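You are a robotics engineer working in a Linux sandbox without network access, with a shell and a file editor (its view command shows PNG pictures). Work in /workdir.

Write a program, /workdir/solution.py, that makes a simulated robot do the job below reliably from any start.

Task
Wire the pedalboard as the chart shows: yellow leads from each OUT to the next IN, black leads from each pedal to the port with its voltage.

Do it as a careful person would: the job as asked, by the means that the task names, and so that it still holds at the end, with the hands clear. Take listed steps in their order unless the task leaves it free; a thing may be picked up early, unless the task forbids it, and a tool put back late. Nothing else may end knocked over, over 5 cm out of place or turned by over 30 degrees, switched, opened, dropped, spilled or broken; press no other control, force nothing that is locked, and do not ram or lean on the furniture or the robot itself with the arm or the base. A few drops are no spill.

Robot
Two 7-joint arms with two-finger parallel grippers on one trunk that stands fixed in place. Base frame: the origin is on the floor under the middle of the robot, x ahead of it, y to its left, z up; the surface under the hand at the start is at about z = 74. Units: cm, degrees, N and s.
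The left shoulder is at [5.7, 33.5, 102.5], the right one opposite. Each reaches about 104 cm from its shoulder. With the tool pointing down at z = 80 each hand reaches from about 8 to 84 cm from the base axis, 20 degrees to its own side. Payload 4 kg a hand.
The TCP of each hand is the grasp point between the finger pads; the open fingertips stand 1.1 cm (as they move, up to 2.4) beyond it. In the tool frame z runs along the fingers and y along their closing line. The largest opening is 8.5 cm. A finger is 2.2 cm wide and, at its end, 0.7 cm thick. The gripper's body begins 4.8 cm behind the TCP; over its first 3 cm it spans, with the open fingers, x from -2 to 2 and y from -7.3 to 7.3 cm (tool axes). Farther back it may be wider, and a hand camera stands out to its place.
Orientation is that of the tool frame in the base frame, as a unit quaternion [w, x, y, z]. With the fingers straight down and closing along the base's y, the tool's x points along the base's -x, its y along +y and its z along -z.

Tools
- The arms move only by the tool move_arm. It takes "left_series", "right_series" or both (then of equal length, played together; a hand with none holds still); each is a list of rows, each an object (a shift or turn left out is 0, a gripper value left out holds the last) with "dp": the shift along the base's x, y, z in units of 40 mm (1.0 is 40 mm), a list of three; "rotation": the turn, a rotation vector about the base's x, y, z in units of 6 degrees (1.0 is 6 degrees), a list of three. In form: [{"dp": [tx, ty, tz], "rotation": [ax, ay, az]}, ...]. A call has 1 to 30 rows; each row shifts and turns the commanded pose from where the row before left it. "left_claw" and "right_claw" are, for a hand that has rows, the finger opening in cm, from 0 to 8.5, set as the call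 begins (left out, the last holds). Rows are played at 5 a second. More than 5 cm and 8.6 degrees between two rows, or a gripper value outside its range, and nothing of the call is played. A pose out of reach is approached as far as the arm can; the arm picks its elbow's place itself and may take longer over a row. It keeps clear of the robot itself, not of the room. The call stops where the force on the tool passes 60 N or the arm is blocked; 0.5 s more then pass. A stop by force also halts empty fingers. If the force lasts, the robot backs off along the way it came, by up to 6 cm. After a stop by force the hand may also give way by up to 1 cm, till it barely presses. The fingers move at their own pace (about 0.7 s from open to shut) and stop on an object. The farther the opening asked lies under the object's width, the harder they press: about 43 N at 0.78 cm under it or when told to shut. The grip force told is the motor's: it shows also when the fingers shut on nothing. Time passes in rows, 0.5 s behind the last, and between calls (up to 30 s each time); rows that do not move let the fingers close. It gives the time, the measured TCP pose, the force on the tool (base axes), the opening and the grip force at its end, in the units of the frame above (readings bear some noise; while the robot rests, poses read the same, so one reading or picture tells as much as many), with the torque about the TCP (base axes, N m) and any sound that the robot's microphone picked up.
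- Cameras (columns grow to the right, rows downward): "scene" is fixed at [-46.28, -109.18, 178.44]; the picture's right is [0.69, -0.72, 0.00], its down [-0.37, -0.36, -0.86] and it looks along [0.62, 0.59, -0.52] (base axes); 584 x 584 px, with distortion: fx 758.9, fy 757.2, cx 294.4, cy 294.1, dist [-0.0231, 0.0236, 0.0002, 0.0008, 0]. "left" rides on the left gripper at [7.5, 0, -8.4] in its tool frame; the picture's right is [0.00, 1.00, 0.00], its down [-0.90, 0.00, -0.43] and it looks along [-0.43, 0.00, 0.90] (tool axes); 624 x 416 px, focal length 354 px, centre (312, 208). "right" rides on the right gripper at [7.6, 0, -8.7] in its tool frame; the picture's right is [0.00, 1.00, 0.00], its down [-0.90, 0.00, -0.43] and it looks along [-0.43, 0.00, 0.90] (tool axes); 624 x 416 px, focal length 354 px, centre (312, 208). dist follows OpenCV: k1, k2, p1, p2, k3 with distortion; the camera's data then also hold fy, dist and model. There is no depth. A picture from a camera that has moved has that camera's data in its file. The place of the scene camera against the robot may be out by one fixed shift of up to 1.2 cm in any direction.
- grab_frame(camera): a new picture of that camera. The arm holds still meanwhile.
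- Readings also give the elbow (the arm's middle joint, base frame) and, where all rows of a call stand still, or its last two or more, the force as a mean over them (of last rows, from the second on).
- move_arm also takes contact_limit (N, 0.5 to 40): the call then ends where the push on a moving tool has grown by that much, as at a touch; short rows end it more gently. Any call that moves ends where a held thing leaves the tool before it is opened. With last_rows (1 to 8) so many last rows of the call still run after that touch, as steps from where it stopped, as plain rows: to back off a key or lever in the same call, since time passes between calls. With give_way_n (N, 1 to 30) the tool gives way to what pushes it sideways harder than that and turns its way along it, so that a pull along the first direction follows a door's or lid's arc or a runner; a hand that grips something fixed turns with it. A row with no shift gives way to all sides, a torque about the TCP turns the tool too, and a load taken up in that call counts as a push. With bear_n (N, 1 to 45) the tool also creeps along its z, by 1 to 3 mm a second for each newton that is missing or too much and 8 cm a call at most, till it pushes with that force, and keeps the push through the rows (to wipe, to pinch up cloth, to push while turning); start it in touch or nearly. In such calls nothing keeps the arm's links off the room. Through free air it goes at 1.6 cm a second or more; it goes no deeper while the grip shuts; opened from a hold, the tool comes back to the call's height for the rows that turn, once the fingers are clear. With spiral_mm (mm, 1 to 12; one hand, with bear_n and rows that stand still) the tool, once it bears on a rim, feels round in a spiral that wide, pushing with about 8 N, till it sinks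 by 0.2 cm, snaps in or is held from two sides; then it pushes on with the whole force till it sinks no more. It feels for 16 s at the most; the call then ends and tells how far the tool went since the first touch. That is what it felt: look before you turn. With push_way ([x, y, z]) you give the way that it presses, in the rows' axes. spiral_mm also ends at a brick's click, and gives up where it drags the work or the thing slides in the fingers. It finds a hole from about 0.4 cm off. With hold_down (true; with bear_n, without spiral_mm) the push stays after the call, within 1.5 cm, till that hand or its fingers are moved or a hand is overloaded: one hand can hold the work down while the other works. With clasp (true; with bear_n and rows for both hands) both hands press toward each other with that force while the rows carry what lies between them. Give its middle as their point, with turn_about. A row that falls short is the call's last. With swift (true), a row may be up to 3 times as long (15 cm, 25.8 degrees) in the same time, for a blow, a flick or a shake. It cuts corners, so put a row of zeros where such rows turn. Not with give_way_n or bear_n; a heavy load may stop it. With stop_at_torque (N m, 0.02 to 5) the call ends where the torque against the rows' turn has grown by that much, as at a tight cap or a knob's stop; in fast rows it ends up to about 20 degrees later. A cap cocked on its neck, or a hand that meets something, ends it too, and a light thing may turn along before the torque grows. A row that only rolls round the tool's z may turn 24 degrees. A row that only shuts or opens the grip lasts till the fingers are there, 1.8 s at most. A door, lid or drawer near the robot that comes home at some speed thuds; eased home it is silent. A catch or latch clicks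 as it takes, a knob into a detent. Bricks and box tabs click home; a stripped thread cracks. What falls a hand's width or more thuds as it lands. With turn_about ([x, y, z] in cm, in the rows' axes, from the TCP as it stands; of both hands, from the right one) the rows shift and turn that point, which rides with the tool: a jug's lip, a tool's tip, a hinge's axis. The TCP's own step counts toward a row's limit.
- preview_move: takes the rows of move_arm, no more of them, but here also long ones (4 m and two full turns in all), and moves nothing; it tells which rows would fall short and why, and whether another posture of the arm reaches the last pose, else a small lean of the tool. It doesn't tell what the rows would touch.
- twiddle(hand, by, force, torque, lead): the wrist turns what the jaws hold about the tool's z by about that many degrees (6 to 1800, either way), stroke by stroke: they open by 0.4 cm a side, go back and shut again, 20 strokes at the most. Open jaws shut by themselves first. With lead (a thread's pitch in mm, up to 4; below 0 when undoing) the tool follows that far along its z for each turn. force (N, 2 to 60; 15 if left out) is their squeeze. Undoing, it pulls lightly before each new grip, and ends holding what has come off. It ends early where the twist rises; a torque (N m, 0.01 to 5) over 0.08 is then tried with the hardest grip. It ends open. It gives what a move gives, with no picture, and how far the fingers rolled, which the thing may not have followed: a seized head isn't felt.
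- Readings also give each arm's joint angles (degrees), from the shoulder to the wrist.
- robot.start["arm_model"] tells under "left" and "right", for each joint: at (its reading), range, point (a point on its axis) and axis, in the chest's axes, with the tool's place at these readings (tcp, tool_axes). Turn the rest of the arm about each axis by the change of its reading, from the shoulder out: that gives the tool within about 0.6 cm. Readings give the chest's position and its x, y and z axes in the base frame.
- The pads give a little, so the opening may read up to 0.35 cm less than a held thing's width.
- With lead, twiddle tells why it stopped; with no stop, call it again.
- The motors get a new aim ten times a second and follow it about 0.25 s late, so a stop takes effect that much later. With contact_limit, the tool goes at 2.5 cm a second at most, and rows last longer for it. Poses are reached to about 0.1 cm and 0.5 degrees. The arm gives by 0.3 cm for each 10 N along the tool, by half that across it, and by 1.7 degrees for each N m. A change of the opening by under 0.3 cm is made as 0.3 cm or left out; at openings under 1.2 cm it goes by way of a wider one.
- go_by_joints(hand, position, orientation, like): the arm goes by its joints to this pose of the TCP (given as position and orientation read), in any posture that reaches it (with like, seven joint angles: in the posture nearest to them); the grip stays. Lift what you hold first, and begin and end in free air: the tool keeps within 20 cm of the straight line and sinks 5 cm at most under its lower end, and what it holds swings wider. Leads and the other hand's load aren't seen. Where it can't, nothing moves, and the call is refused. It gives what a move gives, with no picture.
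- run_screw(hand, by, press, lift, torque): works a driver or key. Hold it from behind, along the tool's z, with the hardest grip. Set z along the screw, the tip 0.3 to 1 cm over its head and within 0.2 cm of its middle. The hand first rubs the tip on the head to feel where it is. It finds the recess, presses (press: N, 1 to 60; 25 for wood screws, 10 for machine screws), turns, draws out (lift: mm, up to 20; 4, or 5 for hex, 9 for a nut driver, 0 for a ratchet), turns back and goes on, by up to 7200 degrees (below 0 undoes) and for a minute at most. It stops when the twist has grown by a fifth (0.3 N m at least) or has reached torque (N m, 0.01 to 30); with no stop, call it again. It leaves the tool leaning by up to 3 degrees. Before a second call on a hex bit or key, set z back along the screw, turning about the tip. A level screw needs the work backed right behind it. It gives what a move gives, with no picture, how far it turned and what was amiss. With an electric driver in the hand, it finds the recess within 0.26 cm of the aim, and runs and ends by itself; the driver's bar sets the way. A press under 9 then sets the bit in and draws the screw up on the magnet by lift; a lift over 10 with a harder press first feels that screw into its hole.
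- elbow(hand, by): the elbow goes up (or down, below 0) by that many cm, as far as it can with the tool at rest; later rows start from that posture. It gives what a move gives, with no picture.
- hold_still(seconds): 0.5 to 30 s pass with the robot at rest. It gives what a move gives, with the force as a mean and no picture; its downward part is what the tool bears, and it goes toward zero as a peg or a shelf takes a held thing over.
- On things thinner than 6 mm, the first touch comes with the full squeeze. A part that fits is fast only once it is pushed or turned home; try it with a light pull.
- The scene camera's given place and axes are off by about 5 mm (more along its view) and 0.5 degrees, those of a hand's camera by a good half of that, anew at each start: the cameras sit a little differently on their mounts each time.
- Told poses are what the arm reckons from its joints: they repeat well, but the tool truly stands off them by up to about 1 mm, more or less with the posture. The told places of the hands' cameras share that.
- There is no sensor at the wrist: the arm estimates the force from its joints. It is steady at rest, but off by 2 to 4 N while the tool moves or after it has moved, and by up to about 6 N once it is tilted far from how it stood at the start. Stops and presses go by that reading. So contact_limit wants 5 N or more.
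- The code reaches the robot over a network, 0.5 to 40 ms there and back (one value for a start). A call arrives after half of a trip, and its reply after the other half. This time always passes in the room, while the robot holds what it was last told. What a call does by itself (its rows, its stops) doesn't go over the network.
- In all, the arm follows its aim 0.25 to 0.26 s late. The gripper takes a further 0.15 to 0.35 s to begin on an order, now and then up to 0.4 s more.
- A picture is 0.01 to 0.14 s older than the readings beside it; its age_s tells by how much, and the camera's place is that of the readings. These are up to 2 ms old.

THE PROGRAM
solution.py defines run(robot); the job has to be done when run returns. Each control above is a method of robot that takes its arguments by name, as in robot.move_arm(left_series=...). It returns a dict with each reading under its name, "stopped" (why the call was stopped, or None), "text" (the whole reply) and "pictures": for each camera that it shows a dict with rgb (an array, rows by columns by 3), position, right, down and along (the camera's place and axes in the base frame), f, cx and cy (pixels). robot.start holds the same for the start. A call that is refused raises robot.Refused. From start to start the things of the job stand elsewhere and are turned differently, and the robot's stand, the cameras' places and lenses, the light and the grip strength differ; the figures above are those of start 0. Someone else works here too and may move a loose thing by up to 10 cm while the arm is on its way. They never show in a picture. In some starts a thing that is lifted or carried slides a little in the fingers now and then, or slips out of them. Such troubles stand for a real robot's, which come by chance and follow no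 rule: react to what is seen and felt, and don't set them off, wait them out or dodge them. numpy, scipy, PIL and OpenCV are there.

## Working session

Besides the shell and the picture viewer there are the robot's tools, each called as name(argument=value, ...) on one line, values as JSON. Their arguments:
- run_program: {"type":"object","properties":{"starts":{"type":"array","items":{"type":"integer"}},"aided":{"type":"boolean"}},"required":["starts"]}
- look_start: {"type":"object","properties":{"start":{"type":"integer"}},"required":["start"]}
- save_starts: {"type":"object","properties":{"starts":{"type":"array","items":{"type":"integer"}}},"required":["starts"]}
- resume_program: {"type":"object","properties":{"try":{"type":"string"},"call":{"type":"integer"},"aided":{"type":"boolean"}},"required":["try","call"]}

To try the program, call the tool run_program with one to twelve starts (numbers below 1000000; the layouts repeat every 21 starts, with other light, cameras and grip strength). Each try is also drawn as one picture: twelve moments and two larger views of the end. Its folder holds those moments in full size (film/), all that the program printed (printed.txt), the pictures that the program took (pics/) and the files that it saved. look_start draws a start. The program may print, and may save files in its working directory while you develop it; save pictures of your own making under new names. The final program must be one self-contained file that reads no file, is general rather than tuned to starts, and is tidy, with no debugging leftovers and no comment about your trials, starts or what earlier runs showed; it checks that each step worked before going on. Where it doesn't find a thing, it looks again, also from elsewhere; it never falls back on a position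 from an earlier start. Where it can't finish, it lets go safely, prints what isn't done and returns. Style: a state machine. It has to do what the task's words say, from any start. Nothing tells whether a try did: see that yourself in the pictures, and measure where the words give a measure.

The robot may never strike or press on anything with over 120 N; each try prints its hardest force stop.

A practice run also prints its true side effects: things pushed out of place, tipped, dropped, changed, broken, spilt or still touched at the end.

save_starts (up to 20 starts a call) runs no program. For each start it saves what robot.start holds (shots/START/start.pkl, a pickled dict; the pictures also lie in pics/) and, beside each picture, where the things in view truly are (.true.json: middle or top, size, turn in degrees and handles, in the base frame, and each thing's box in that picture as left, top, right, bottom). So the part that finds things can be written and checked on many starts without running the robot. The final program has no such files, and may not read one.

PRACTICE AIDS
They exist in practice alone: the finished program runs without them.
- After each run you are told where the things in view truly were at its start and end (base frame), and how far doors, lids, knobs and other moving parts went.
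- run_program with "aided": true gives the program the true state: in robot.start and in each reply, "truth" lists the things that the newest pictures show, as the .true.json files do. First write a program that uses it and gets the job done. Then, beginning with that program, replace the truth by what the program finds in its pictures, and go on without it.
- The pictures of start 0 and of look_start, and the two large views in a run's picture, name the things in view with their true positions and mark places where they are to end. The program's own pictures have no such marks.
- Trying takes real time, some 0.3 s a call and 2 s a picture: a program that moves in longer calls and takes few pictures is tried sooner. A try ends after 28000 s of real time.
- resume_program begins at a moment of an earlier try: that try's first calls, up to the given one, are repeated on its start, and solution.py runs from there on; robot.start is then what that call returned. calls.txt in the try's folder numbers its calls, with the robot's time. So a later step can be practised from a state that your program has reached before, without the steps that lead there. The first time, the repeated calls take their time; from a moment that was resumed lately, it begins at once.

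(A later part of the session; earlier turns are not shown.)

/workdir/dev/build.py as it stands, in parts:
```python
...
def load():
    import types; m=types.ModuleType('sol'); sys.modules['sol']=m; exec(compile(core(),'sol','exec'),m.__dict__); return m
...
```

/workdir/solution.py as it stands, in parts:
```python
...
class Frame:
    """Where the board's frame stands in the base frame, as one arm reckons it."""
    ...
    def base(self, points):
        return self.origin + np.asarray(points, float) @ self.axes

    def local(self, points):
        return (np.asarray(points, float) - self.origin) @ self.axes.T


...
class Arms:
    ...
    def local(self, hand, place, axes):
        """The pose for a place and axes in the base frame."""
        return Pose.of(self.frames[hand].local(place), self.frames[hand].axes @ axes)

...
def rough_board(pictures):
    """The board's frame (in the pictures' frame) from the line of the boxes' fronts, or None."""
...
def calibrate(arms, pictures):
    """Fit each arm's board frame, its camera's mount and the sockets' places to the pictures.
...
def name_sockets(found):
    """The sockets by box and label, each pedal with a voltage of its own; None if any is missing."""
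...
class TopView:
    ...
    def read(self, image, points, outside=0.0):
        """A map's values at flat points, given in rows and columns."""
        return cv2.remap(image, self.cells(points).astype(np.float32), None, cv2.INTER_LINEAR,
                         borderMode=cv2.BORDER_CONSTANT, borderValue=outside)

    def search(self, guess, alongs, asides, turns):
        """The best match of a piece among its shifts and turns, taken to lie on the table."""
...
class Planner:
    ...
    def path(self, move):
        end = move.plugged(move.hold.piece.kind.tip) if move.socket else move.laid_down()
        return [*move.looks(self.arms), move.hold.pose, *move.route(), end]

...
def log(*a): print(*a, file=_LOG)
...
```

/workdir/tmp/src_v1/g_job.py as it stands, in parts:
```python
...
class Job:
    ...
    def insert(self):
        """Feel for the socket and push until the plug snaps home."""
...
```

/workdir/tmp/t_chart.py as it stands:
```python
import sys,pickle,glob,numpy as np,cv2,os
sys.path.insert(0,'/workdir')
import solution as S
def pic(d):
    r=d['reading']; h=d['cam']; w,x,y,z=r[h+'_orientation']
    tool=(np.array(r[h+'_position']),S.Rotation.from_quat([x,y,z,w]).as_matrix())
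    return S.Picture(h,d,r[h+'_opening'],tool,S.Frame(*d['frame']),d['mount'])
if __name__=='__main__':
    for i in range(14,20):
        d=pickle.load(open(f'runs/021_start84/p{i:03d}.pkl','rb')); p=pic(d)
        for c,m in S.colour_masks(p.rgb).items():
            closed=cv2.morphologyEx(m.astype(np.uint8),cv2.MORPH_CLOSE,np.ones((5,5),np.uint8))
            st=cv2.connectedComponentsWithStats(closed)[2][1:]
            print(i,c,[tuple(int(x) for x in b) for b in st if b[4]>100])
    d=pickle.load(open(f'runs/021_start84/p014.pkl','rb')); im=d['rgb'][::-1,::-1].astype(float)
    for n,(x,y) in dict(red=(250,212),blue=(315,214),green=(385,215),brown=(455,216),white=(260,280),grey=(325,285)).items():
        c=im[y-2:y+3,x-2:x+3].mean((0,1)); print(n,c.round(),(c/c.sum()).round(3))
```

View /workdir/runs/021_start74/film.png

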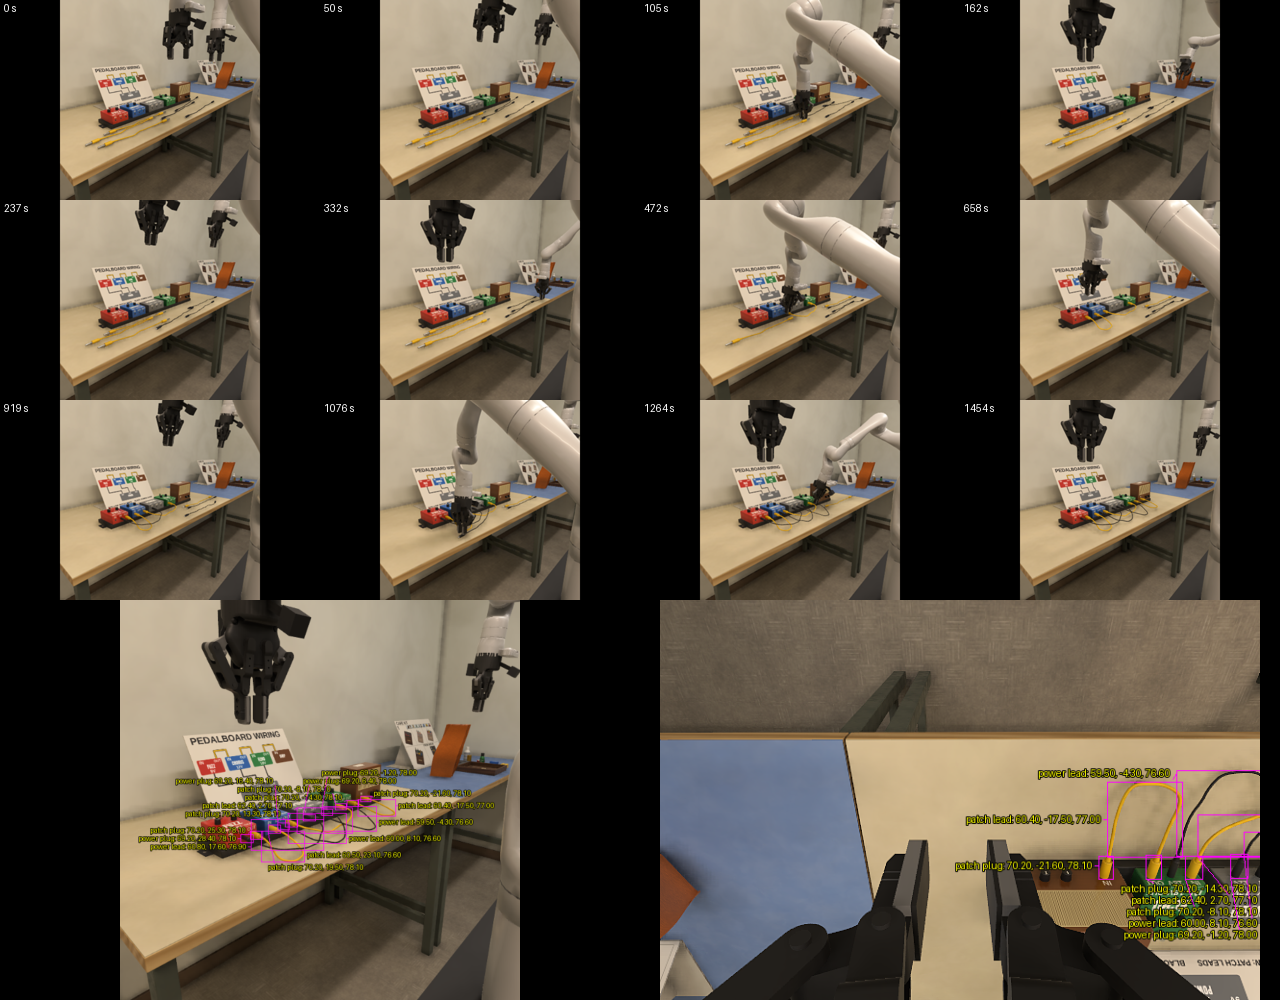

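```bash
cd /workdir; ls runs/021_start74/film; cat > tmp/t_sock.py <<'EOF'
import sys,pickle,numpy as np,cv2,re,glob
sys.path.insert(0,'/workdir'); sys.path.insert(0,'/workdir/tmp')
import solution as S
from t_chart import pic
class A: pass
rng=np.random.default_rng(0)
for run in sorted(sum([glob.glob('runs/'+a+'*') for a in sys.argv[1:]],[])):
    idx=[int(m[1]) for m in re.finditer(r'pic (\d+) \w+ READ_SOCKETS',open(run+'/log.txt').read())]
    ds=[pickle.load(open(f'{run}/p{i:03d}.pkl','rb')) for i in idx]; out=[]; ref=None
    for name,g,blur,noise in [('plain',(1,1,1),0,0),('warm',(1.08,1,.9),0,0),('cool',(.9,1,1.1),0,0),('dark',(.7,.7,.7),0,2),('bright',(1.2,1.2,1.2),0,0),('blur',(1,1,1),0.7,2)]:
        ps=[pic(d) for d in ds[:12]]
        for p in ps:
            p.rgb=p.rgb*np.float32(g)
            if blur: p.rgb=cv2.GaussianBlur(p.rgb,(0,0),blur)
            p.rgb=np.clip(p.rgb+rng.normal(0,noise+1e-9,p.rgb.shape),0,255).astype(np.float32)
        a=A(); a.frames={d['cam']:S.Frame(*d['frame']) for d in ds[:12]}; a.mounts={h:np.zeros(6) for h in S.HANDS}
        for h in S.HANDS: a.frames.setdefault(h,next(iter(a.frames.values())))
        S.calibrate(a,ps); so=S.name_sockets(S.calibrate(a,ps))
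        if not so: out.append(name+':NONE'); continue
        P=np.array([[a.frames[h].base(s.mouth) for s in so.values()] for h in S.HANDS]); lab=[s.label for s in so.values()]
        if ref is None: ref=P,lab
        out.append('%s:%.2f%s'%(name,np.abs(P-ref[0])[...,1:].max(),'' if lab==ref[1] else 'LABELS'))
    print(run[5:],len(idx),*out,flush=True)
EOF
nohup python3 tmp/t_sock.py 021_ 020_ > tmp/t_sock.out 2>&1 &
```

```text
00_0s.png
01_50s.png
02_105s.png
03_162s.png
04_237s.png
05_332s.png
06_472s.png
07_658s.png
08_919s.png
09_1076s.png
10_1264s.png
11_1454s.png
```

```bash
cd /workdir; sleep 420; cat tmp/t_sock.out
```

```text
020_start43 12 plain:0.00 warm:0.00 cool:0.01 dark:0.01 bright:0.00 blur:0.01
020_start45 12 plain:0.00 warm:0.00 cool:0.00 dark:0.00 bright:0.00 blur:0.03
020_start46 12 plain:0.00 warm:0.00 cool:0.00 dark:0.00 bright:0.00 blur:0.01
020_start53 12 plain:0.00 warm:0.04 cool:0.01 dark:0.00 bright:0.00 blur:0.01
020_start55 12 plain:0.00 warm:0.00 cool:0.09 dark:0.01 bright:0.00 blur:0.01
020_start56 12 plain:0.00 warm:0.00 cool:0.08 dark:0.00 bright:0.01 blur:0.02
020_start57 12 plain:0.00 warm:0.01 cool:0.01 dark:0.01 bright:0.00 blur:0.04
020_start58 12 plain:0.00 warm:0.01 cool:0.01 dark:0.01 bright:0.00 blur:0.02
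020_start60 12 plain:0.00 warm:0.01 cool:0.00 dark:0.00 bright:0.01 blur:0.01
020_start62 12 plain:0.00 warm:0.01 cool:0.01 dark:0.02 bright:0.00 blur:0.01
020_start63 12 plain:0.00 warm:0.02 cool:0.00 dark:0.01 bright:0.00 blur:0.02
020_start69 11 plain:0.00 warm:0.01 cool:0.00 dark:0.00 bright:0.01 blur:0.01
021_start44 12 plain:0.00 warm:0.01 cool:0.00 dark:0.00 bright:0.00 blur:0.02
021_start47 12 plain:0.00 warm:0.01 cool:0.01 dark:0.00 bright:0.01 blur:0.00
021_start49 12 plain:0.00 warm:0.00 cool:0.01 dark:0.02 bright:0.00 blur:0.01
021_start50 12 plain:0.00 warm:0.01 cool:0.00 dark:0.01 bright:0.00 blur:0.01
021_start52 12 plain:0.00 warm:0.00 cool:0.00 dark:0.00 bright:0.00 blur:0.01
021_start54 12 plain:0.00 warm:0.01 cool:0.01 dark:0.00 bright:0.00 blur:0.02
021_start74 12 plain:0.00 warm:0.00 cool:0.01 dark:0.00 bright:0.01 blur:0.01
021_start76 12 plain:0.00 warm:0.01 cool:0.00 dark:0.04 bright:0.01 blur:0.01
021_start79 12 plain:0.00 warm:0.00 cool:0.01 dark:0.00 bright:0.00 blur:0.01
021_start83 12 plain:0.00 warm:0.02 cool:0.02 dark:0.01 bright:0.00 blur:0.01
021_start84 12 plain:0.00 warm:0.02 cool:0.00 dark:0.01 bright:0.00 blur:0.02
021_start90 11 plain:0.00 warm:0.00 cool:0.03 dark:0.00 bright:0.00 blur:0.01
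```

```bash
cd /workdir; cat > tmp/t_rough2.py <<'EOF'
import sys,pickle,numpy as np,cv2,re
sys.path.insert(0,'/workdir'); sys.path.insert(0,'/workdir/tmp')
import solution as S
from t_chart import pic
A=pickle.load(open('tmp/chartpics.pkl','rb'))
runs={}
for d in A:
    if 'frame' in d and d['run'][:3]>='017': runs.setdefault(d['run'],[]).append(d)
out=[]
for r,ds in runs.items():
    ref=[d for d in ds if d['tag']=='READ_CHART']
    if not ref: continue
    F=S.Frame(*ref[0]['frame']); ps=[pic(d) for d in ds if d['tag']=='FIND_BOARD']
    f=S.rough_board(ps)
    sv=eval(re.search(r'sockets (\[.*?\])',open(f'runs/{r}/log.txt').read())[1]); mid=np.mean([v for _,v in sv[9:12]])
    out.append('%s:%.0f>%s'%(r.split('start')[1],-mid,'None' if f is None else '%.0f'%(F.local(f.origin+74*S.UP)[1]-mid)))
print(*out)
EOF
python3 tmp/t_rough2.py
```

```text
0:0>1 1:1>1 15:1>1 18:-1>1 3:-1>1 6:-11>-10 7:1>1 9:-1>1 21:1>1 22:1>1 23:-0>1 25:1>1 27:-7>-11 30:-1>-1 31:0>1 33:1>0 36:0>0 37:-1>1 40:1>1 41:1>1 24:2>1 26:1>1 28:1>1 29:1>1 32:0>1 34:-1>4 35:-2>-0 38:1>1 39:1>1 42:1>1 48:-6>-11 51:-0>1 43:0>0 45:1>1 46:1>0 53:-2>0 55:1>1 56:1>1 57:0>1 58:0>1 60:1>1 62:-1>1 63:1>1 69:-12>-7 44:0>1 47:2>2 49:1>1 50:1>2 52:1>1 54:6>1 74:-1>1 76:1>1 79:1>1 83:0>1 84:1>1 90:-11>None
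```

run_program(starts=[105,64,66,67,72,77,78,59,81,61,111,95], aided=false)

```text
start 105: the program ran to its end; ended at 1976 s after 980 calls; force stops 0; side effects: pb lead a on the floor; pb lead b on the floor; picture: runs/022_start105/film.png
truly, at the start (base frame, cm): patch lead middle [53.7, 21.0, 74.4]; patch plug middle [55.0, 38.3, 74.7], turned -4.0 degrees; patch plug middle [52.5, 3.7, 74.7], turned -4.0 degrees; patch lead middle [68.0, 26.3, 74.4]; patch plug middle [68.9, 43.6, 74.7], turned -3.0 degrees; patch plug middle [67.1, 8.9, 74.7], turned -3.0 degrees; patch lead middle [63.7, 23.3, 74.4]; patch plug middle [64.8, 40.6, 74.7], turned -4.0 degrees; patch plug middle [62.6, 6.0, 74.7], turned -4.0 degrees; power lead middle [67.6, -20.1, 74.3]; power plug middle [66.8, -1.7, 74.5], turned 0.0 degrees; power plug middle [65.9, -38.2, 74.6], turned -19.0 degrees; power lead middle [68.5, -35.3, 74.3]; power plug middle [68.8, -16.8, 74.6], turned 1.0 degrees; power plug middle [68.2, -53.9, 74.5], turned -1.0 degrees; power lead middle [62.8, -23.7, 74.3]
truly, at the end (base frame, cm): patch lead middle [61.1, 16.3, 76.8]; patch plug middle [70.2, 20.3, 78.1], turned -90.0 degrees; patch plug middle [70.2, 14.5, 78.1], turned 90.0 degrees; patch lead middle [35.2, -22.9, 0.5]; patch plug middle [44.8, -37.3, 0.7], turned 31.0 degrees; patch plug middle [24.8, -9.0, 0.7], turned 39.0 degrees; patch lead middle [62.9, -2.2, 76.7]; patch plug middle [70.2, 8.3, 78.1], turned -90.0 degrees; patch plug middle [70.1, -13.1, 78.1], turned 90.0 degrees; power lead middle [59.7, -9.0, 76.0]; power plug middle [69.2, -2.4, 78.1], turned -90.0 degrees; power plug middle [69.2, -16.2, 78.0], turned 90.0 degrees; power lead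 middle [60.4, 2.0, 76.3]; power plug middle [69.2, 11.4, 78.1], turned -121.0 degrees; power plug middle [69.2, -6.2, 78.0], turned -91.0 degrees; power lead middle [60.9, 12.8, 76.6]
Not done: yellow lead between green OUT and brown IN.
moves 45 setbacks 8 plugged 10 open 1 sim 1976 wall 3097

start 64: the program ran to its end; ended at 826 s after 427 calls; force stops 0; side effects: none; picture: runs/022_start64/film.png
truly, at the start (base frame, cm): patch lead middle [68.3, 5.5, 74.4]; patch plug middle [69.2, 22.9, 74.7], turned -3.0 degrees; patch plug middle [66.9, -11.7, 74.7], turned -8.0 degrees; patch lead middle [64.5, 16.8, 74.8]; patch plug middle [67.3, 33.8, 74.7], turned -15.0 degrees; patch plug middle [64.9, -0.6, 74.7], turned 7.0 degrees; patch lead middle [59.4, 15.2, 74.4]; patch plug middle [57.1, 32.4, 74.7], turned 8.0 degrees; patch plug middle [61.7, -2.0, 74.7], turned 8.0 degrees; power lead middle [60.8, -38.5, 74.3]; power plug middle [65.4, -20.5, 74.5], turned -15.0 degrees; power plug middle [54.8, -56.1, 74.5], turned -21.0 degrees; power lead middle [58.7, -29.2, 74.5]; power plug middle [56.5, -10.9, 74.5], turned 3.0 degrees; power plug middle [61.7, -47.5, 74.6], turned 6.0 degrees; power lead middle [57.3, -29.8, 74.3]
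truly, at the end (base frame, cm): patch lead middle [60.4, -27.5, 77.0]; patch plug middle [70.2, -24.3, 78.1], turned -90.0 degrees; patch plug middle [70.2, -31.6, 78.1], turned 90.0 degrees; patch lead middle [60.4, 13.1, 76.7]; patch plug middle [70.2, 15.3, 78.1], turned -90.0 degrees; patch plug middle [70.2, 9.5, 78.1], turned 90.0 degrees; patch lead middle [62.5, -7.3, 77.0]; patch plug middle [70.2, 3.3, 78.1], turned -90.0 degrees; patch plug middle [70.2, -18.1, 78.1], turned 90.0 degrees; power lead middle [59.5, -14.4, 76.4]; power plug middle [69.2, -7.5, 78.0], turned -88.0 degrees; power plug middle [69.2, -21.2, 78.0], turned 90.0 degrees; power lead middle [60.8, 7.7, 77.0]; power plug middle [69.2, 18.4, 78.1], turned -90.0 degrees; power plug middle [69.2, -3.6, 78.1], turned 90.0 degrees; power lead middle [60.0, -2.0, 76.7]
moves 20 setbacks 0 plugged 12 open 0 sim 826 wall 1340

start 66: the program ran to its end; ended at 926 s after 481 calls; force stops 0; side effects: none; picture: runs/022_start66/film.png
truly, at the start (base frame, cm): patch lead middle [54.3, 18.0, 74.4]; patch plug middle [54.7, 35.3, 74.7], turned -1.0 degrees; patch plug middle [54.0, 0.6, 74.7], turned -1.0 degrees; patch lead middle [58.4, 11.6, 74.4]; patch plug middle [58.2, 29.0, 74.7], turned 0.0 degrees; patch plug middle [58.5, -5.7, 74.7], turned 0.0 degrees; patch lead middle [65.2, 4.9, 74.4]; patch plug middle [63.6, 22.2, 74.7], turned 5.0 degrees; patch plug middle [66.8, -12.4, 74.7], turned 5.0 degrees; power lead middle [54.0, -31.2, 74.3]; power plug middle [53.3, -12.6, 74.6], turned 2.0 degrees; power plug middle [54.6, -49.7, 74.6], turned 2.0 degrees; power lead middle [57.3, -33.6, 74.3]; power plug middle [57.0, -15.1, 74.6], turned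 1.0 degrees; power plug middle [57.6, -52.2, 74.6], turned 1.0 degrees; power lead middle [63.6, -35.0, 74.3]
truly, at the end (base frame, cm): patch lead middle [60.4, 13.1, 76.8]; patch plug middle [70.2, 15.3, 78.1], turned -90.0 degrees; patch plug middle [70.2, 9.5, 78.1], turned 90.0 degrees; patch lead middle [62.5, -7.3, 76.9]; patch plug middle [70.2, 3.3, 78.1], turned -90.0 degrees; patch plug middle [70.2, -18.1, 78.1], turned 89.0 degrees; patch lead middle [60.3, -27.6, 77.1]; patch plug middle [70.2, -24.3, 78.1], turned -90.0 degrees; patch plug middle [70.2, -31.6, 78.1], turned 90.0 degrees; power lead middle [60.8, 7.6, 77.1]; power plug middle [69.2, 18.4, 78.1], turned -89.0 degrees; power plug middle [69.2, -3.6, 78.0], turned 88.0 degrees; power lead middle [60.1, -1.9, 76.7]; power plug middle [69.2, 6.4, 78.1], turned -90.0 degrees; power plug middle [69.2, -11.2, 78.1], turned 90.0 degrees; power lead middle [59.6, -14.0, 76.3]
moves 22 setbacks 4 plugged 12 open 0 sim 926 wall 1458

start 67: the program ran to its end; ended at 932 s after 476 calls; force stops 0; side effects: none; picture: runs/022_start67/film.png
truly, at the start (base frame, cm): patch lead middle [54.0, 14.7, 74.4]; patch plug middle [53.8, 32.1, 74.7], turned 1.0 degrees; patch plug middle [54.3, -2.6, 74.7], turned 1.0 degrees; patch lead middle [59.6, 16.3, 74.4]; patch plug middle [59.8, 33.7, 74.7], turned -1.0 degrees; patch plug middle [59.3, -1.0, 74.7], turned -1.0 degrees; patch lead middle [65.9, 16.7, 74.4]; patch plug middle [68.1, 33.9, 74.7], turned -7.0 degrees; patch plug middle [63.7, -0.5, 74.7], turned -7.0 degrees; power lead middle [55.6, -30.6, 74.3]; power plug middle [54.9, -12.0, 74.6], turned 2.0 degrees; power plug middle [56.2, -49.1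, 74.6], turned 2.0 degrees; power lead middle [63.4, -38.1, 74.4]; power plug middle [67.8, -20.1, 74.5], turned -6.0 degrees; power plug middle [58.4, -56.0, 74.5], turned -13.0 degrees; power lead middle [63.6, -33.6, 74.3]
truly, at the end (base frame, cm): patch lead middle [60.4, 13.1, 76.8]; patch plug middle [70.2, 15.3, 78.1], turned -90.0 degrees; patch plug middle [70.2, 9.5, 78.1], turned 90.0 degrees; patch lead middle [60.2, -28.6, 77.6]; patch plug middle [70.2, -24.3, 78.1], turned 90.0 degrees; patch plug middle [70.2, -31.6, 78.1], turned -90.0 degrees; patch lead middle [62.5, -7.3, 77.1]; patch plug middle [70.2, 3.3, 78.1], turned -90.0 degrees; patch plug middle [70.2, -18.1, 78.1], turned 90.0 degrees; power lead middle [60.8, 7.8, 77.2]; power plug middle [69.2, 18.4, 78.1], turned -90.0 degrees; power plug middle [69.2, -3.6, 78.1], turned 90.0 degrees; power lead middle [59.6, -14.2, 76.5]; power plug middle [69.2, -7.4, 78.1], turned -90.0 degrees; power plug middle [69.2, -21.2, 78.1], turned 90.0 degrees; power lead middle [59.9, -2.3, 76.8]
moves 23 setbacks 0 plugged 12 open 0 sim 932 wall 1388

start 72: the program ran to its end; ended at 894 s after 461 calls; force stops 0; side effects: none; picture: runs/022_start72/film.png
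truly, at the start (base frame, cm): patch lead middle [55.2, 28.3, 74.4]; patch plug middle [54.6, 45.6, 74.7], turned 2.0 degrees; patch plug middle [55.7, 11.0, 74.7], turned 2.0 degrees; patch lead middle [59.1, 22.9, 74.4]; patch plug middle [59.1, 40.3, 74.7], turned 0.0 degrees; patch plug middle [59.1, 5.5, 74.7], turned 0.0 degrees; patch lead middle [65.6, 22.3, 74.4]; patch plug middle [68.3, 39.4, 74.7], turned -9.0 degrees; patch plug middle [62.9, 5.2, 74.7], turned -9.0 degrees; power lead middle [64.0, -30.9, 74.4]; power plug middle [68.1, -12.8, 74.5], turned -11.0 degrees; power plug middle [60.3, -49.2, 74.5], turned -11.0 degrees; power lead middle [56.9, -15.4, 74.3]; power plug middle [53.8, 2.8, 74.6], turned 10.0 degrees; power plug middle [60.1, -33.8, 74.6], turned 10.0 degrees; power lead middle [64.4, -23.4, 74.3]
truly, at the end (base frame, cm): patch lead middle [60.5, 23.1, 76.6]; patch plug middle [70.2, 25.3, 78.1], turned -91.0 degrees; patch plug middle [70.2, 19.5, 78.1], turned 90.0 degrees; patch lead middle [62.4, 2.7, 77.0]; patch plug middle [70.2, 13.3, 78.1], turned -90.0 degrees; patch plug middle [70.2, -8.1, 78.1], turned 90.0 degrees; patch lead middle [60.4, -17.6, 77.0]; patch plug middle [70.2, -14.3, 78.1], turned -90.0 degrees; patch plug middle [70.2, -21.6, 78.1], turned 90.0 degrees; power lead middle [59.6, -3.9, 76.5]; power plug middle [69.2, 2.6, 78.0], turned -90.0 degrees; power plug middle [69.2, -11.2, 78.1], turned 90.0 degrees; power lead middle [60.8, 17.6, 76.9]; power plug middle [69.2, 28.4, 78.0], turned -90.0 degrees; power plug middle [69.2, 6.4, 78.1], turned 90.0 degrees; power lead middle [60.0, 7.9, 76.6]
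moves 22 setbacks 1 plugged 12 open 0 sim 894 wall 1381

start 77: the program ran to its end; ended at 1069 s after 544 calls; force stops 0; side effects: none; picture: runs/022_start77/film.png
truly, at the start (base frame, cm): patch lead middle [60.6, 27.6, 74.4]; patch plug middle [55.5, 44.1, 74.7], turned 16.0 degrees; patch plug middle [66.8, 11.4, 74.7], turned 22.0 degrees; patch lead middle [59.0, 17.3, 74.4]; patch plug middle [61.2, 34.4, 74.7], turned -9.0 degrees; patch plug middle [58.0, -0.1, 74.7], turned -1.0 degrees; patch lead middle [64.9, 18.7, 74.4]; patch plug middle [65.8, 36.0, 74.7], turned -3.0 degrees; patch plug middle [64.0, 1.3, 74.7], turned -3.0 degrees; power lead middle [55.4, -22.4, 74.3]; power plug middle [54.9, -3.8, 74.6], turned 2.0 degrees; power plug middle [55.9, -41.0, 74.6], turned 2.0 degrees; power lead middle [64.9, -34.3, 74.3]; power plug middle [67.5, -15.9, 74.6], turned -8.0 degrees; power plug middle [62.2, -52.7, 74.6], turned -8.0 degrees; power lead middle [63.6, -26.4, 74.3]
truly, at the end (base frame, cm): patch lead middle [60.4, 18.1, 76.8]; patch plug middle [70.2, 20.3, 78.1], turned -90.0 degrees; patch plug middle [70.2, 14.5, 78.1], turned 90.0 degrees; patch lead middle [60.4, -22.6, 77.0]; patch plug middle [70.2, -19.3, 78.1], turned -90.0 degrees; patch plug middle [70.2, -26.6, 78.1], turned 91.0 degrees; patch lead middle [62.5, -2.3, 77.0]; patch plug middle [70.2, 8.3, 78.1], turned -90.0 degrees; patch plug middle [70.2, -13.1, 78.1], turned 90.0 degrees; power lead middle [60.8, 12.7, 77.1]; power plug middle [69.2, 23.4, 78.1], turned -90.0 degrees; power plug middle [69.2, 1.4, 78.1], turned 90.0 degrees; power lead middle [59.6, -9.3, 76.2]; power plug middle [69.2, -2.4, 78.0], turned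 -90.0 degrees; power plug middle [69.2, -16.2, 78.0], turned 91.0 degrees; power lead middle [60.0, 2.9, 76.7]
moves 26 setbacks 2 plugged 12 open 0 sim 1069 wall 1614

start 78: the program ran to its end; ended at 913 s after 452 calls; force stops 0; side effects: none; picture: runs/022_start78/film.png
truly, at the start (base frame, cm): patch lead middle [68.5, 12.3, 74.4]; patch plug middle [66.9, 29.5, 74.7], turned 4.0 degrees; patch plug middle [70.0, -5.0, 74.7], turned 3.0 degrees; patch lead middle [57.0, 6.0, 74.4]; patch plug middle [54.3, 23.1, 74.7], turned 9.0 degrees; patch plug middle [59.7, -11.2, 74.7], turned 9.0 degrees; patch lead middle [66.3, 1.5, 74.4]; patch plug middle [69.1, 18.6, 74.7], turned -12.0 degrees; patch plug middle [64.3, -15.8, 74.7], turned -5.0 degrees; power lead middle [57.8, -50.4, 74.3]; power plug middle [56.8, -31.8, 74.6], turned 3.0 degrees; power plug middle [58.7, -68.9, 74.6], turned 3.0 degrees; power lead middle [58.6, -39.9, 74.3]; power plug middle [57.2, -21.4, 74.6], turned 4.0 degrees; power plug middle [60.0, -58.4, 74.6], turned 4.0 degrees; power lead middle [66.1, -33.5, 74.3]
truly, at the end (base frame, cm): patch lead middle [60.4, 3.0, 76.7]; patch plug middle [70.2, 5.3, 78.1], turned -90.0 degrees; patch plug middle [70.2, -0.5, 78.1], turned 90.0 degrees; patch lead middle [62.4, -17.3, 77.2]; patch plug middle [70.2, -6.7, 78.1], turned -90.0 degrees; patch plug middle [70.2, -28.1, 78.1], turned 90.0 degrees; patch lead middle [60.4, -37.6, 77.0]; patch plug middle [70.2, -34.3, 78.1], turned -90.0 degrees; patch plug middle [70.2, -41.6, 78.1], turned 91.0 degrees; power lead middle [59.8, -24.6, 76.3]; power plug middle [69.2, -17.4, 78.1], turned 90.0 degrees; power plug middle [69.2, -31.2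, 78.0], turned -85.0 degrees; power lead middle [60.8, -2.4, 77.1]; power plug middle [69.2, 8.4, 78.1], turned -90.0 degrees; power plug middle [69.2, -13.6, 78.1], turned 90.0 degrees; power lead middle [60.0, -12.4, 76.9]
moves 21 setbacks 1 plugged 12 open 0 sim 913 wall 1456

start 59: the program ran to its end; ended at 938 s after 489 calls; force stops 0; side effects: none; picture: runs/022_start59/film.png
truly, at the start (base frame, cm): patch lead middle [53.9, 12.9, 74.4]; patch plug middle [55.3, 30.2, 74.7], turned -4.0 degrees; patch plug middle [52.5, -4.4, 74.7], turned -4.0 degrees; patch lead middle [69.3, 16.3, 74.4]; patch plug middle [71.1, 33.5, 74.7], turned -6.0 degrees; patch plug middle [67.5, -1.0, 74.7], turned -6.0 degrees; patch lead middle [62.1, 12.8, 74.4]; patch plug middle [63.3, 30.1, 74.7], turned -4.0 degrees; patch plug middle [60.9, -4.5, 74.7], turned -4.0 degrees; power lead middle [55.0, -25.0, 74.3]; power plug middle [57.4, -6.5, 74.6], turned -7.0 degrees; power plug middle [52.6, -43.4, 74.6], turned -7.0 degrees; power lead middle [59.2, -34.4, 74.3]; power plug middle [59.0, -15.9, 74.6], turned 1.0 degrees; power plug middle [59.4, -53.0, 74.6], turned 1.0 degrees; power lead middle [67.4, -29.3, 74.3]
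truly, at the end (base frame, cm): patch lead middle [60.4, 13.2, 76.7]; patch plug middle [70.2, 15.3, 78.1], turned -91.0 degrees; patch plug middle [70.2, 9.5, 78.1], turned 90.0 degrees; patch lead middle [60.4, -27.5, 77.1]; patch plug middle [70.2, -24.3, 78.1], turned -90.0 degrees; patch plug middle [70.2, -31.6, 78.1], turned 90.0 degrees; patch lead middle [62.5, -7.3, 77.1]; patch plug middle [70.2, 3.3, 78.1], turned -90.0 degrees; patch plug middle [70.2, -18.1, 78.1], turned 90.0 degrees; power lead middle [60.0, -1.8, 76.8]; power plug middle [69.2, 6.4, 78.1], turned -90.0 degrees; power plug middle [69.2, -11.2, 78.1], turned 90.0 degrees; power lead middle [60.8, 7.8, 77.2]; power plug middle [69.2, 18.4, 78.1], turned -90.0 degrees; power plug middle [69.2, -3.6, 78.2], turned 90.0 degrees; power lead middle [59.6, -14.1, 76.6]
moves 22 setbacks 0 plugged 12 open 0 sim 938 wall 1399

start 81: the program ran to its end; ended at 918 s after 487 calls; force stops 0; side effects: none; picture: runs/022_start81/film.png
truly, at the start (base frame, cm): patch lead middle [66.4, 20.2, 74.7]; patch plug middle [63.3, 37.3, 74.7], turned -169.0 degrees; patch plug middle [69.2, 3.1, 74.7], turned -172.0 degrees; patch lead middle [64.3, 20.3, 74.6]; patch plug middle [69.0, 37.0, 74.7], turned -10.0 degrees; patch plug middle [57.1, 4.5, 74.7], turned -27.0 degrees; patch lead middle [61.0, 16.2, 74.4]; patch plug middle [58.2, 33.3, 74.7], turned 5.0 degrees; patch plug middle [64.5, -0.8, 74.7], turned 11.0 degrees; power lead middle [55.1, -24.9, 74.3]; power plug middle [54.1, -6.4, 74.6], turned 3.0 degrees; power plug middle [56.1, -43.5, 74.6], turned 3.0 degrees; power lead middle [59.4, -29.1, 74.3]; power plug middle [58.7, -10.5, 74.6], turned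 2.0 degrees; power plug middle [60.1, -47.6, 74.6], turned 2.0 degrees; power lead middle [65.2, -38.5, 74.3]
truly, at the end (base frame, cm): patch lead middle [60.4, -27.5, 77.0]; patch plug middle [70.2, -24.3, 78.1], turned -90.0 degrees; patch plug middle [70.2, -31.6, 78.1], turned 90.0 degrees; patch lead middle [62.4, -7.3, 77.0]; patch plug middle [70.2, 3.3, 78.1], turned -90.0 degrees; patch plug middle [70.2, -18.1, 78.1], turned 90.0 degrees; patch lead middle [60.4, 13.1, 76.7]; patch plug middle [70.2, 15.3, 78.1], turned -90.0 degrees; patch plug middle [70.2, 9.5, 78.1], turned 90.0 degrees; power lead middle [60.8, 7.7, 77.0]; power plug middle [69.2, 18.4, 78.1], turned -89.0 degrees; power plug middle [69.2, -3.6, 78.0], turned 90.0 degrees; power lead middle [60.0, -1.9, 76.7]; power plug middle [69.2, 6.4, 78.0], turned -90.0 degrees; power plug middle [69.2, -11.2, 78.0], turned 90.0 degrees; power lead middle [59.6, -14.1, 76.4]
moves 23 setbacks 2 plugged 12 open 0 sim 918 wall 1388

start 61: the program ran to its end; ended at 862 s after 451 calls; force stops 0; side effects: none; picture: runs/022_start61/film.png
truly, at the start (base frame, cm): patch lead middle [62.2, 12.7, 74.4]; patch plug middle [58.3, 29.5, 74.7], turned 8.0 degrees; patch plug middle [66.3, -4.1, 74.7], turned 10.0 degrees; patch lead middle [56.4, 1.9, 74.4]; patch plug middle [57.1, 19.2, 74.7], turned -2.0 degrees; patch plug middle [55.7, -15.5, 74.7], turned -2.0 degrees; patch lead middle [61.5, 3.8, 74.5]; patch plug middle [66.3, 20.1, 74.7], turned -25.0 degrees; patch plug middle [61.2, -13.5, 74.7], turned 6.0 degrees; power lead middle [54.4, -45.8, 74.3]; power plug middle [54.5, -27.2, 74.6], turned 0.0 degrees; power plug middle [54.2, -64.4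, 74.6], turned 0.0 degrees; power lead middle [67.6, -43.5, 74.3]; power plug middle [67.2, -25.0, 74.6], turned 1.0 degrees; power plug middle [67.9, -62.1, 74.6], turned 1.0 degrees; power lead middle [60.6, -45.3, 74.3]
truly, at the end (base frame, cm): patch lead middle [60.4, 3.1, 76.7]; patch plug middle [70.2, 5.3, 78.1], turned -90.0 degrees; patch plug middle [70.2, -0.5, 78.1], turned 90.0 degrees; patch lead middle [60.3, -38.0, 77.4]; patch plug middle [70.2, -34.3, 78.1], turned 88.0 degrees; patch plug middle [70.2, -41.6, 78.1], turned 88.0 degrees; patch lead middle [62.5, -17.3, 77.1]; patch plug middle [70.2, -6.7, 78.1], turned -90.0 degrees; patch plug middle [70.2, -28.1, 78.1], turned 90.0 degrees; power lead middle [60.8, -2.3, 77.1]; power plug middle [69.2, 8.4, 78.1], turned -91.0 degrees; power plug middle [69.2, -13.6, 78.1], turned 90.0 degrees; power lead middle [59.6, -24.3, 76.6]; power plug middle [69.2, -17.4, 78.1], turned -90.0 degrees; power plug middle [69.2, -31.2, 78.1], turned 90.0 degrees; power lead middle [60.0, -12.0, 76.8]
moves 21 setbacks 1 plugged 12 open 0 sim 862 wall 1304

start 111: the program ran to its end; ended at 1895 s after 861 calls; force stops 0; side effects: none; picture: runs/022_start111/film.png
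truly, at the start (base frame, cm): patch lead middle [26.6, 51.4, 74.4]; patch plug middle [14.7, 64.0, 74.7], turned 43.0 degrees; patch plug middle [38.5, 38.8, 74.7], turned 43.0 degrees; patch lead middle [33.6, 50.6, 74.4]; patch plug middle [21.5, 63.0, 74.7], turned 44.0 degrees; patch plug middle [45.8, 38.2, 74.7], turned 44.0 degrees; patch lead middle [37.0, 59.1, 74.4]; patch plug middle [24.4, 71.1, 74.7], turned 46.0 degrees; patch plug middle [49.5, 47.1, 74.7], turned 46.0 degrees; power lead middle [73.2, 17.9, 74.3]; power plug middle [60.3, 31.3, 74.6], turned 44.0 degrees; power plug middle [86.0, 4.5, 74.6], turned 44.0 degrees; power lead middle [57.9, 18.5, 74.3]; power plug middle [46.4, 33.1, 74.6], turned 39.0 degrees; power plug middle [69.9, 4.3, 74.6], turned 44.0 degrees; power lead middle [60.5, 16.6, 74.4]
truly, at the end (base frame, cm): patch lead middle [33.5, 51.9, 76.7]; patch plug middle [38.9, 60.5, 78.1], turned -45.0 degrees; patch plug middle [43.0, 56.4, 78.1], turned 135.0 degrees; patch lead middle [49.3, 39.0, 77.1]; patch plug middle [47.4, 52.0, 78.1], turned -45.0 degrees; patch plug middle [62.5, 36.9, 78.1], turned 135.0 degrees; patch lead middle [75.0, 15.6, 74.4]; patch plug middle [61.1, 25.9, 74.7], turned 52.0 degrees; patch plug middle [88.0, 4.3, 74.7], turned 44.0 degrees; power lead middle [52.3, 32.6, 76.2]; power plug middle [54.2, 43.7, 78.1], turned -49.0 degrees; power plug middle [63.9, 33.9, 78.1], turned 147.0 degrees; power lead middle [37.7, 48.2, 77.1]; power plug middle [36.0, 61.9, 78.1], turned -44.0 degrees; power plug middle [51.5, 46.4, 78.1], turned 135.0 degrees; power lead middle [44.6, 40.4, 76.9]
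DEV TIME LIMIT
Not done: yellow lead between green OUT and brown IN.
moves 46 setbacks 1 plugged 10 open 1 sim 1895 wall 2613

start 95: the program ran to its end; ended at 884 s after 458 calls; force stops 0; side effects: none; picture: runs/022_start95/film.png
truly, at the start (base frame, cm): patch lead middle [67.2, 19.5, 74.4]; patch plug middle [67.2, 36.9, 74.7], turned 1.0 degrees; patch plug middle [66.9, 2.1, 74.7], turned 0.0 degrees; patch lead middle [58.4, 26.5, 74.4]; patch plug middle [58.9, 43.8, 74.7], turned -2.0 degrees; patch plug middle [58.0, 9.2, 74.7], turned -2.0 degrees; patch lead middle [65.1, 29.1, 74.4]; patch plug middle [64.5, 46.4, 74.7], turned 2.0 degrees; patch plug middle [65.9, 11.7, 74.7], turned 4.0 degrees; power lead middle [54.5, -22.7, 74.3]; power plug middle [53.1, -4.2, 74.6], turned 4.0 degrees; power plug middle [55.9, -41.2, 74.6], turned 4.0 degrees; power lead middle [63.3, -11.5, 74.3]; power plug middle [61.4, 7.0, 74.6], turned 7.0 degrees; power plug middle [65.5, -29.9, 74.6], turned 8.0 degrees; power lead middle [67.7, -26.2, 74.3]
truly, at the end (base frame, cm): patch lead middle [60.4, -17.6, 77.0]; patch plug middle [70.2, -14.3, 78.1], turned -90.0 degrees; patch plug middle [70.2, -21.6, 78.1], turned 90.0 degrees; patch lead middle [60.4, 23.0, 76.7]; patch plug middle [70.2, 25.3, 78.1], turned -90.0 degrees; patch plug middle [70.2, 19.5, 78.1], turned 90.0 degrees; patch lead middle [62.5, 2.7, 77.2]; patch plug middle [70.2, 13.3, 78.1], turned -90.0 degrees; patch plug middle [70.2, -8.1, 78.1], turned 90.0 degrees; power lead middle [60.8, 17.8, 77.1]; power plug middle [69.2, 28.4, 78.0], turned -89.0 degrees; power plug middle [69.2, 6.4, 78.1], turned 90.0 degrees; power lead middle [59.6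, -4.0, 76.5]; power plug middle [69.2, 2.6, 78.0], turned -90.0 degrees; power plug middle [69.2, -11.2, 78.1], turned 89.0 degrees; power lead middle [60.1, 7.2, 76.9]
moves 22 setbacks 0 plugged 12 open 0 sim 884 wall 1396
```

```bash
cd /workdir; python3 tmp/br.py 022_start105 022_start111; cat tmp/sv.py | head -30
```

```text
== 022_start105
1 rB(-7,-42,y-87)t-34>(-15,-55,y-98) | 2 rB(-5,-38,y-110)t-24>(-10,-55,y-97) | 3 rY(-4,11,y-93)R>(-9,-60,y-92) | 4 lY(-8,8,y-93)t28>greenIN rock ? | 5 lY(-14,12,y80)t12>blueOUT rock | 6 lY(-18,6,y-94)t12>blueIN rock rock rock !SEAT | 7 lY@(-2,15,y0)t12>blueIN | 8 lY(-16,39,y89)t12>redOUT !CARRY ? | 9 lY(-17,39,y93)t20>redOUT | 10 rB(-10,-18,y82)>(-16,-4,y92) | 11 lB(-16,-4,y91)t12>red9V | 12 lB(-15,-5,y-88)t12>grey9V | 13 rY(-8,-27,y88)>(-16,-13,y100) ? | 14 rB(-10,-55,y-97)>(-18,-61,y-110) | 15 rB(-2,-59,y-73)>(-7,-60,y-94) | 16 rB(-7,-60,y-100)>(-12,-60,y-101) | 17 rBc(-10,-56,y-112)T>(-7,-54,y-94) | 18 rBc(-4,-51,y-122)T>(-7,-48,y-94) | 19 rB(-7,-60,y-97)>(-7,-55,y-93) | 20 rB(-7,-56,y-130)T>(-7,-60,y-93) | 21 rB(-7,-60,y-104)>(-12,-60,y-100) | 22 rB(-12,-60,y-113)T>(-12,-55,y-102) | 23 rBc(-8,-54,y-146)T>(-11,-51,y-102) | 24 rB(-13,-59,y-120)T>(-7,-60,y-93) | 25 rB(-7,-60,y-96)>(-12,-60,y-100) | 26 rB(-12,-60,y-110)>(-16,-55,y-109) | 27 rBc(-9,-52,y-152)T>(-12,-44,y-109) | 28 rB(-16,-54,y-78)t24>(-16,-51,y-112) !CARRY | 29 rB(-6,-24,y83)R>(-9,-16,y77) !GRASP | 30 rBc(-17,-50,y-109)>(-13,-46,y-109) | 31 rBc(-16,-50,y-121)T>(-7,-54,y-93) !GRASP | 32 rBc(-13,-47,y-141)t24T>(-10,-50,y-101) | 33 rB(-6,-24,y82)R>(-15,-3,y94) | 34 lB(-15,-3,y85)t12>blue12V | 35 rB(-14,-45,y-96)>(-12,-55,y-90) | 36 rBc(-15,-13,y-106)>(-8,-11,y-84) THUD ? | 37 rB(-8,-19,y-56)t12>grey12V ? | 38 rB(-12,-18,y82)t12>grey18V ? | 39 rB(-13,-32,y-87)t12>green18V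 !WITHDRAW ? | 40 rB(-13,-32,y-91)t20>green18V !WITHDRAW ? | 41 rB(-10,-32,y-84)t12>green18V ? ? | 43 lYc(-8,17,y7)t24>(-11,-17,y-102) !CARRY ? ?
== 022_start111
1 lB(-7,-45,y-91)t-44T>(-13,-48,y-101) | 2 lYc(-3,40,y-92)>(-9,36,y-92) ? | 3 lYc(-5,17,y-69)t24>(-10,-41,y-90) | 4 lY(-12,9,y-90)t12>greenIN | 5 lY(-15,47,y88)>(-9,59,y80) | 6 lY(-14,19,y85)t20>blueOUT | 7 lY(-15,27,y-102)t12>blueIN | 8 lY(-16,46,y86)t12>redOUT | 9 lB(-14,3,y84)t12>red9V | 10 lB(-13,-32,y-91)t-34T>(-16,-46,y-92) | 11 lB(-13,0,y-95)t12>grey9V | 12 lB(-14,-9,y86)t6>blue12V | 13 lB(-15,-10,y-95)t12>grey12V | 14 lB(-6,-11,y79)>(-15,-7,y93) | 15 lY(-10,-16,y88)>(-7,-13,y84) | 16 lYc(-8,-21,y-92)>(-7,-25,y-92) | 17 lYc(-7,-23,y79)>(-8,-18,y82) | 18 lYc(-8,-22,y-95)>(-12,-26,y-95) | 19 lY(-10,-16,y75)>(-12,-12,y91) | 20 lYc(-12,-26,y-109)t24>(-10,-31,y-109) | 21 lY(-10,-17,y91)>(-12,-7,y92) | 22 lYc(-11,-15,y-81)>(-16,-21,y-81) | 23 lY(-17,-12,y97)TR>(-13,-3,y95) | 24 lYc(-12,-13,y96)>(-9,-17,y96) | 25 lB(-14,-2,y124)T>(-16,2,y96) | 26 lB(-17,2,y119)T>(-16,-3,y97) | 27 lB(-18,1,y126)T>(-18,6,y97) | 28 lB(-18,6,y119)T>(-16,17,y92) | 29 lB(-16,17,y108)t20>grey18V | 30 lY(-15,-27,y-82)t24>(-12,-39,y-91) | 31 lY(-14,-7,y82)R>(-10,-7,y88) !GRASP | 32 lYc(-13,-25,y99)T>(-9,-25,y99) | 33 lB(-16,-21,y-99)t12>green18V | 34 lYc(-12,-11,y108)T>(-13,-16,y102) | 35 lY(-15,-10,y105)t-12T>(-10,-13,y95) | 36 lY(-10,-13,y92)T>(-15,-12,y104) | 37 lYc(-14,-16,y101)T>(-9,-18,y93) | 38 lYc(-7,-20,y97)T>(-12,-21,y102) | 39 lY(-13,-14,y105)T>(-18,-18,y112) | 40 lY(-18,-18,y109)T>(-16,-22,y113) | 41 lYc(-14,-28,y109)T>(-11,-27,y107) | 42 lYc(-12,-25,y105)T>(-7,-22,y95) | 43 lY(-8,-18,y95)>(-9,-13,y96) | 44 lY(-9,-13,y97)T>(-13,-16,y105) | 45 lY(-14,-16,y108)T>(-13,-12,y103) | 46 lYc(-12,-16,y105)T>(-8,-18,y95) TIME LIMIT
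"""sv.py run:move,move ... : stitched top views of the survey BEFORE each move, with the traced leads and the move"""
import sys,re; sys.path.insert(0,'/workdir/tmp')
from dat import *
ims=[]
for a in sys.argv[1:]:
    run,ms=a.split(':'); L=open(f'/workdir/runs/{run}/log.txt').read().split('\n')
    for m in ms.split(','):
        i=next((i for i,l in enumerate(L) if l.startswith(f'MOVE {m} ')),len(L)-1); j=max(k for k in range(i) if re.match(r'S\d+ ',L[k])); n=int(L[j].split()[0][1:])
        k=j-1; idx=[]
        while not re.match(r'(LET_GO|INSPECT|READ_CHART|PLAN) ->',L[k]):
            g=re.search(r'pic (\d+) \w+ SURVEY',L[k]); idx+=[int(g[1])] if g else []; k-=1
        P=[pic(raw(run,x)) for x in sorted(idx)[:2]]; D=pickle.load(open(f'/workdir/runs/{run}/s{n:03d}.pkl','rb')); v0=D['sockets']['grey','18V'][1]
        c=1/6.2; pts=S.grid(np.array([5,v0+60,0.4]),-c*S.INWARD,-c*S.LEFTWARD,int(34/c),int(124/c)); im=np.zeros(pts.shape[:2]+(3,),np.float32)
        for p in P:
            sel=(p.shows(pts)&((pts[...,1]>v0-4)==(p.hand=='left')))|(p.shows(pts)&(im.sum(-1)==0)); im[sel]=p.sample(p.rgb,pts)[sel]
        im=np.ascontiguousarray(im[...,::-1].astype(np.uint8)); C=lambda p:(int((v0+60-p[1])/c),int((5-p[0])/c))
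        for q,l in enumerate(D['leads']):
            col=[(255,0,0),(0,150,0),(0,0,255)][q%3]
            for p in l['course'][::2]: cv2.circle(im,C(p),1,col,-1)
            for p in l['plugs']: cv2.circle(im,C(p['middle']),9 if p['match'] else 4,col,1)
        g=re.match(r'MOVE.*?\((\S+) (\S+) .*',L[i])
        if g:
            st=re.findall(r'\((\S+) (\S+) y\S+\)',L[i]); path=[(float(g[1]),float(g[2]))]+[(float(a),float(b)) for a,b in st]
            for a,b in zip(path,path[1:]): cv2.arrowedLine(im,C(a),C(b),(255,0,255),1,tipLength=5/max(np.hypot(*np.subtract(C(a),C(b))),5))
        cv2.putText(im,run.split('start')[1]+':'+m+' p%d'%min(idx),(4,14),0,.5,(255,0,255),2); ims.append(im)
while len(ims)%2: ims.append(ims[0]*0)
cv2.imwrite('/workdir/tmp/v.png',np.vstack([np.hstack(ims[i:i+2]) for i in range(0,len(ims),2)]))
```

```bash
cd /workdir; python3 tmp/sv.py 022_start105:1,3,4,10,13,14,15,16,20,28,33,35,36,37
```

```text
(no output)
```

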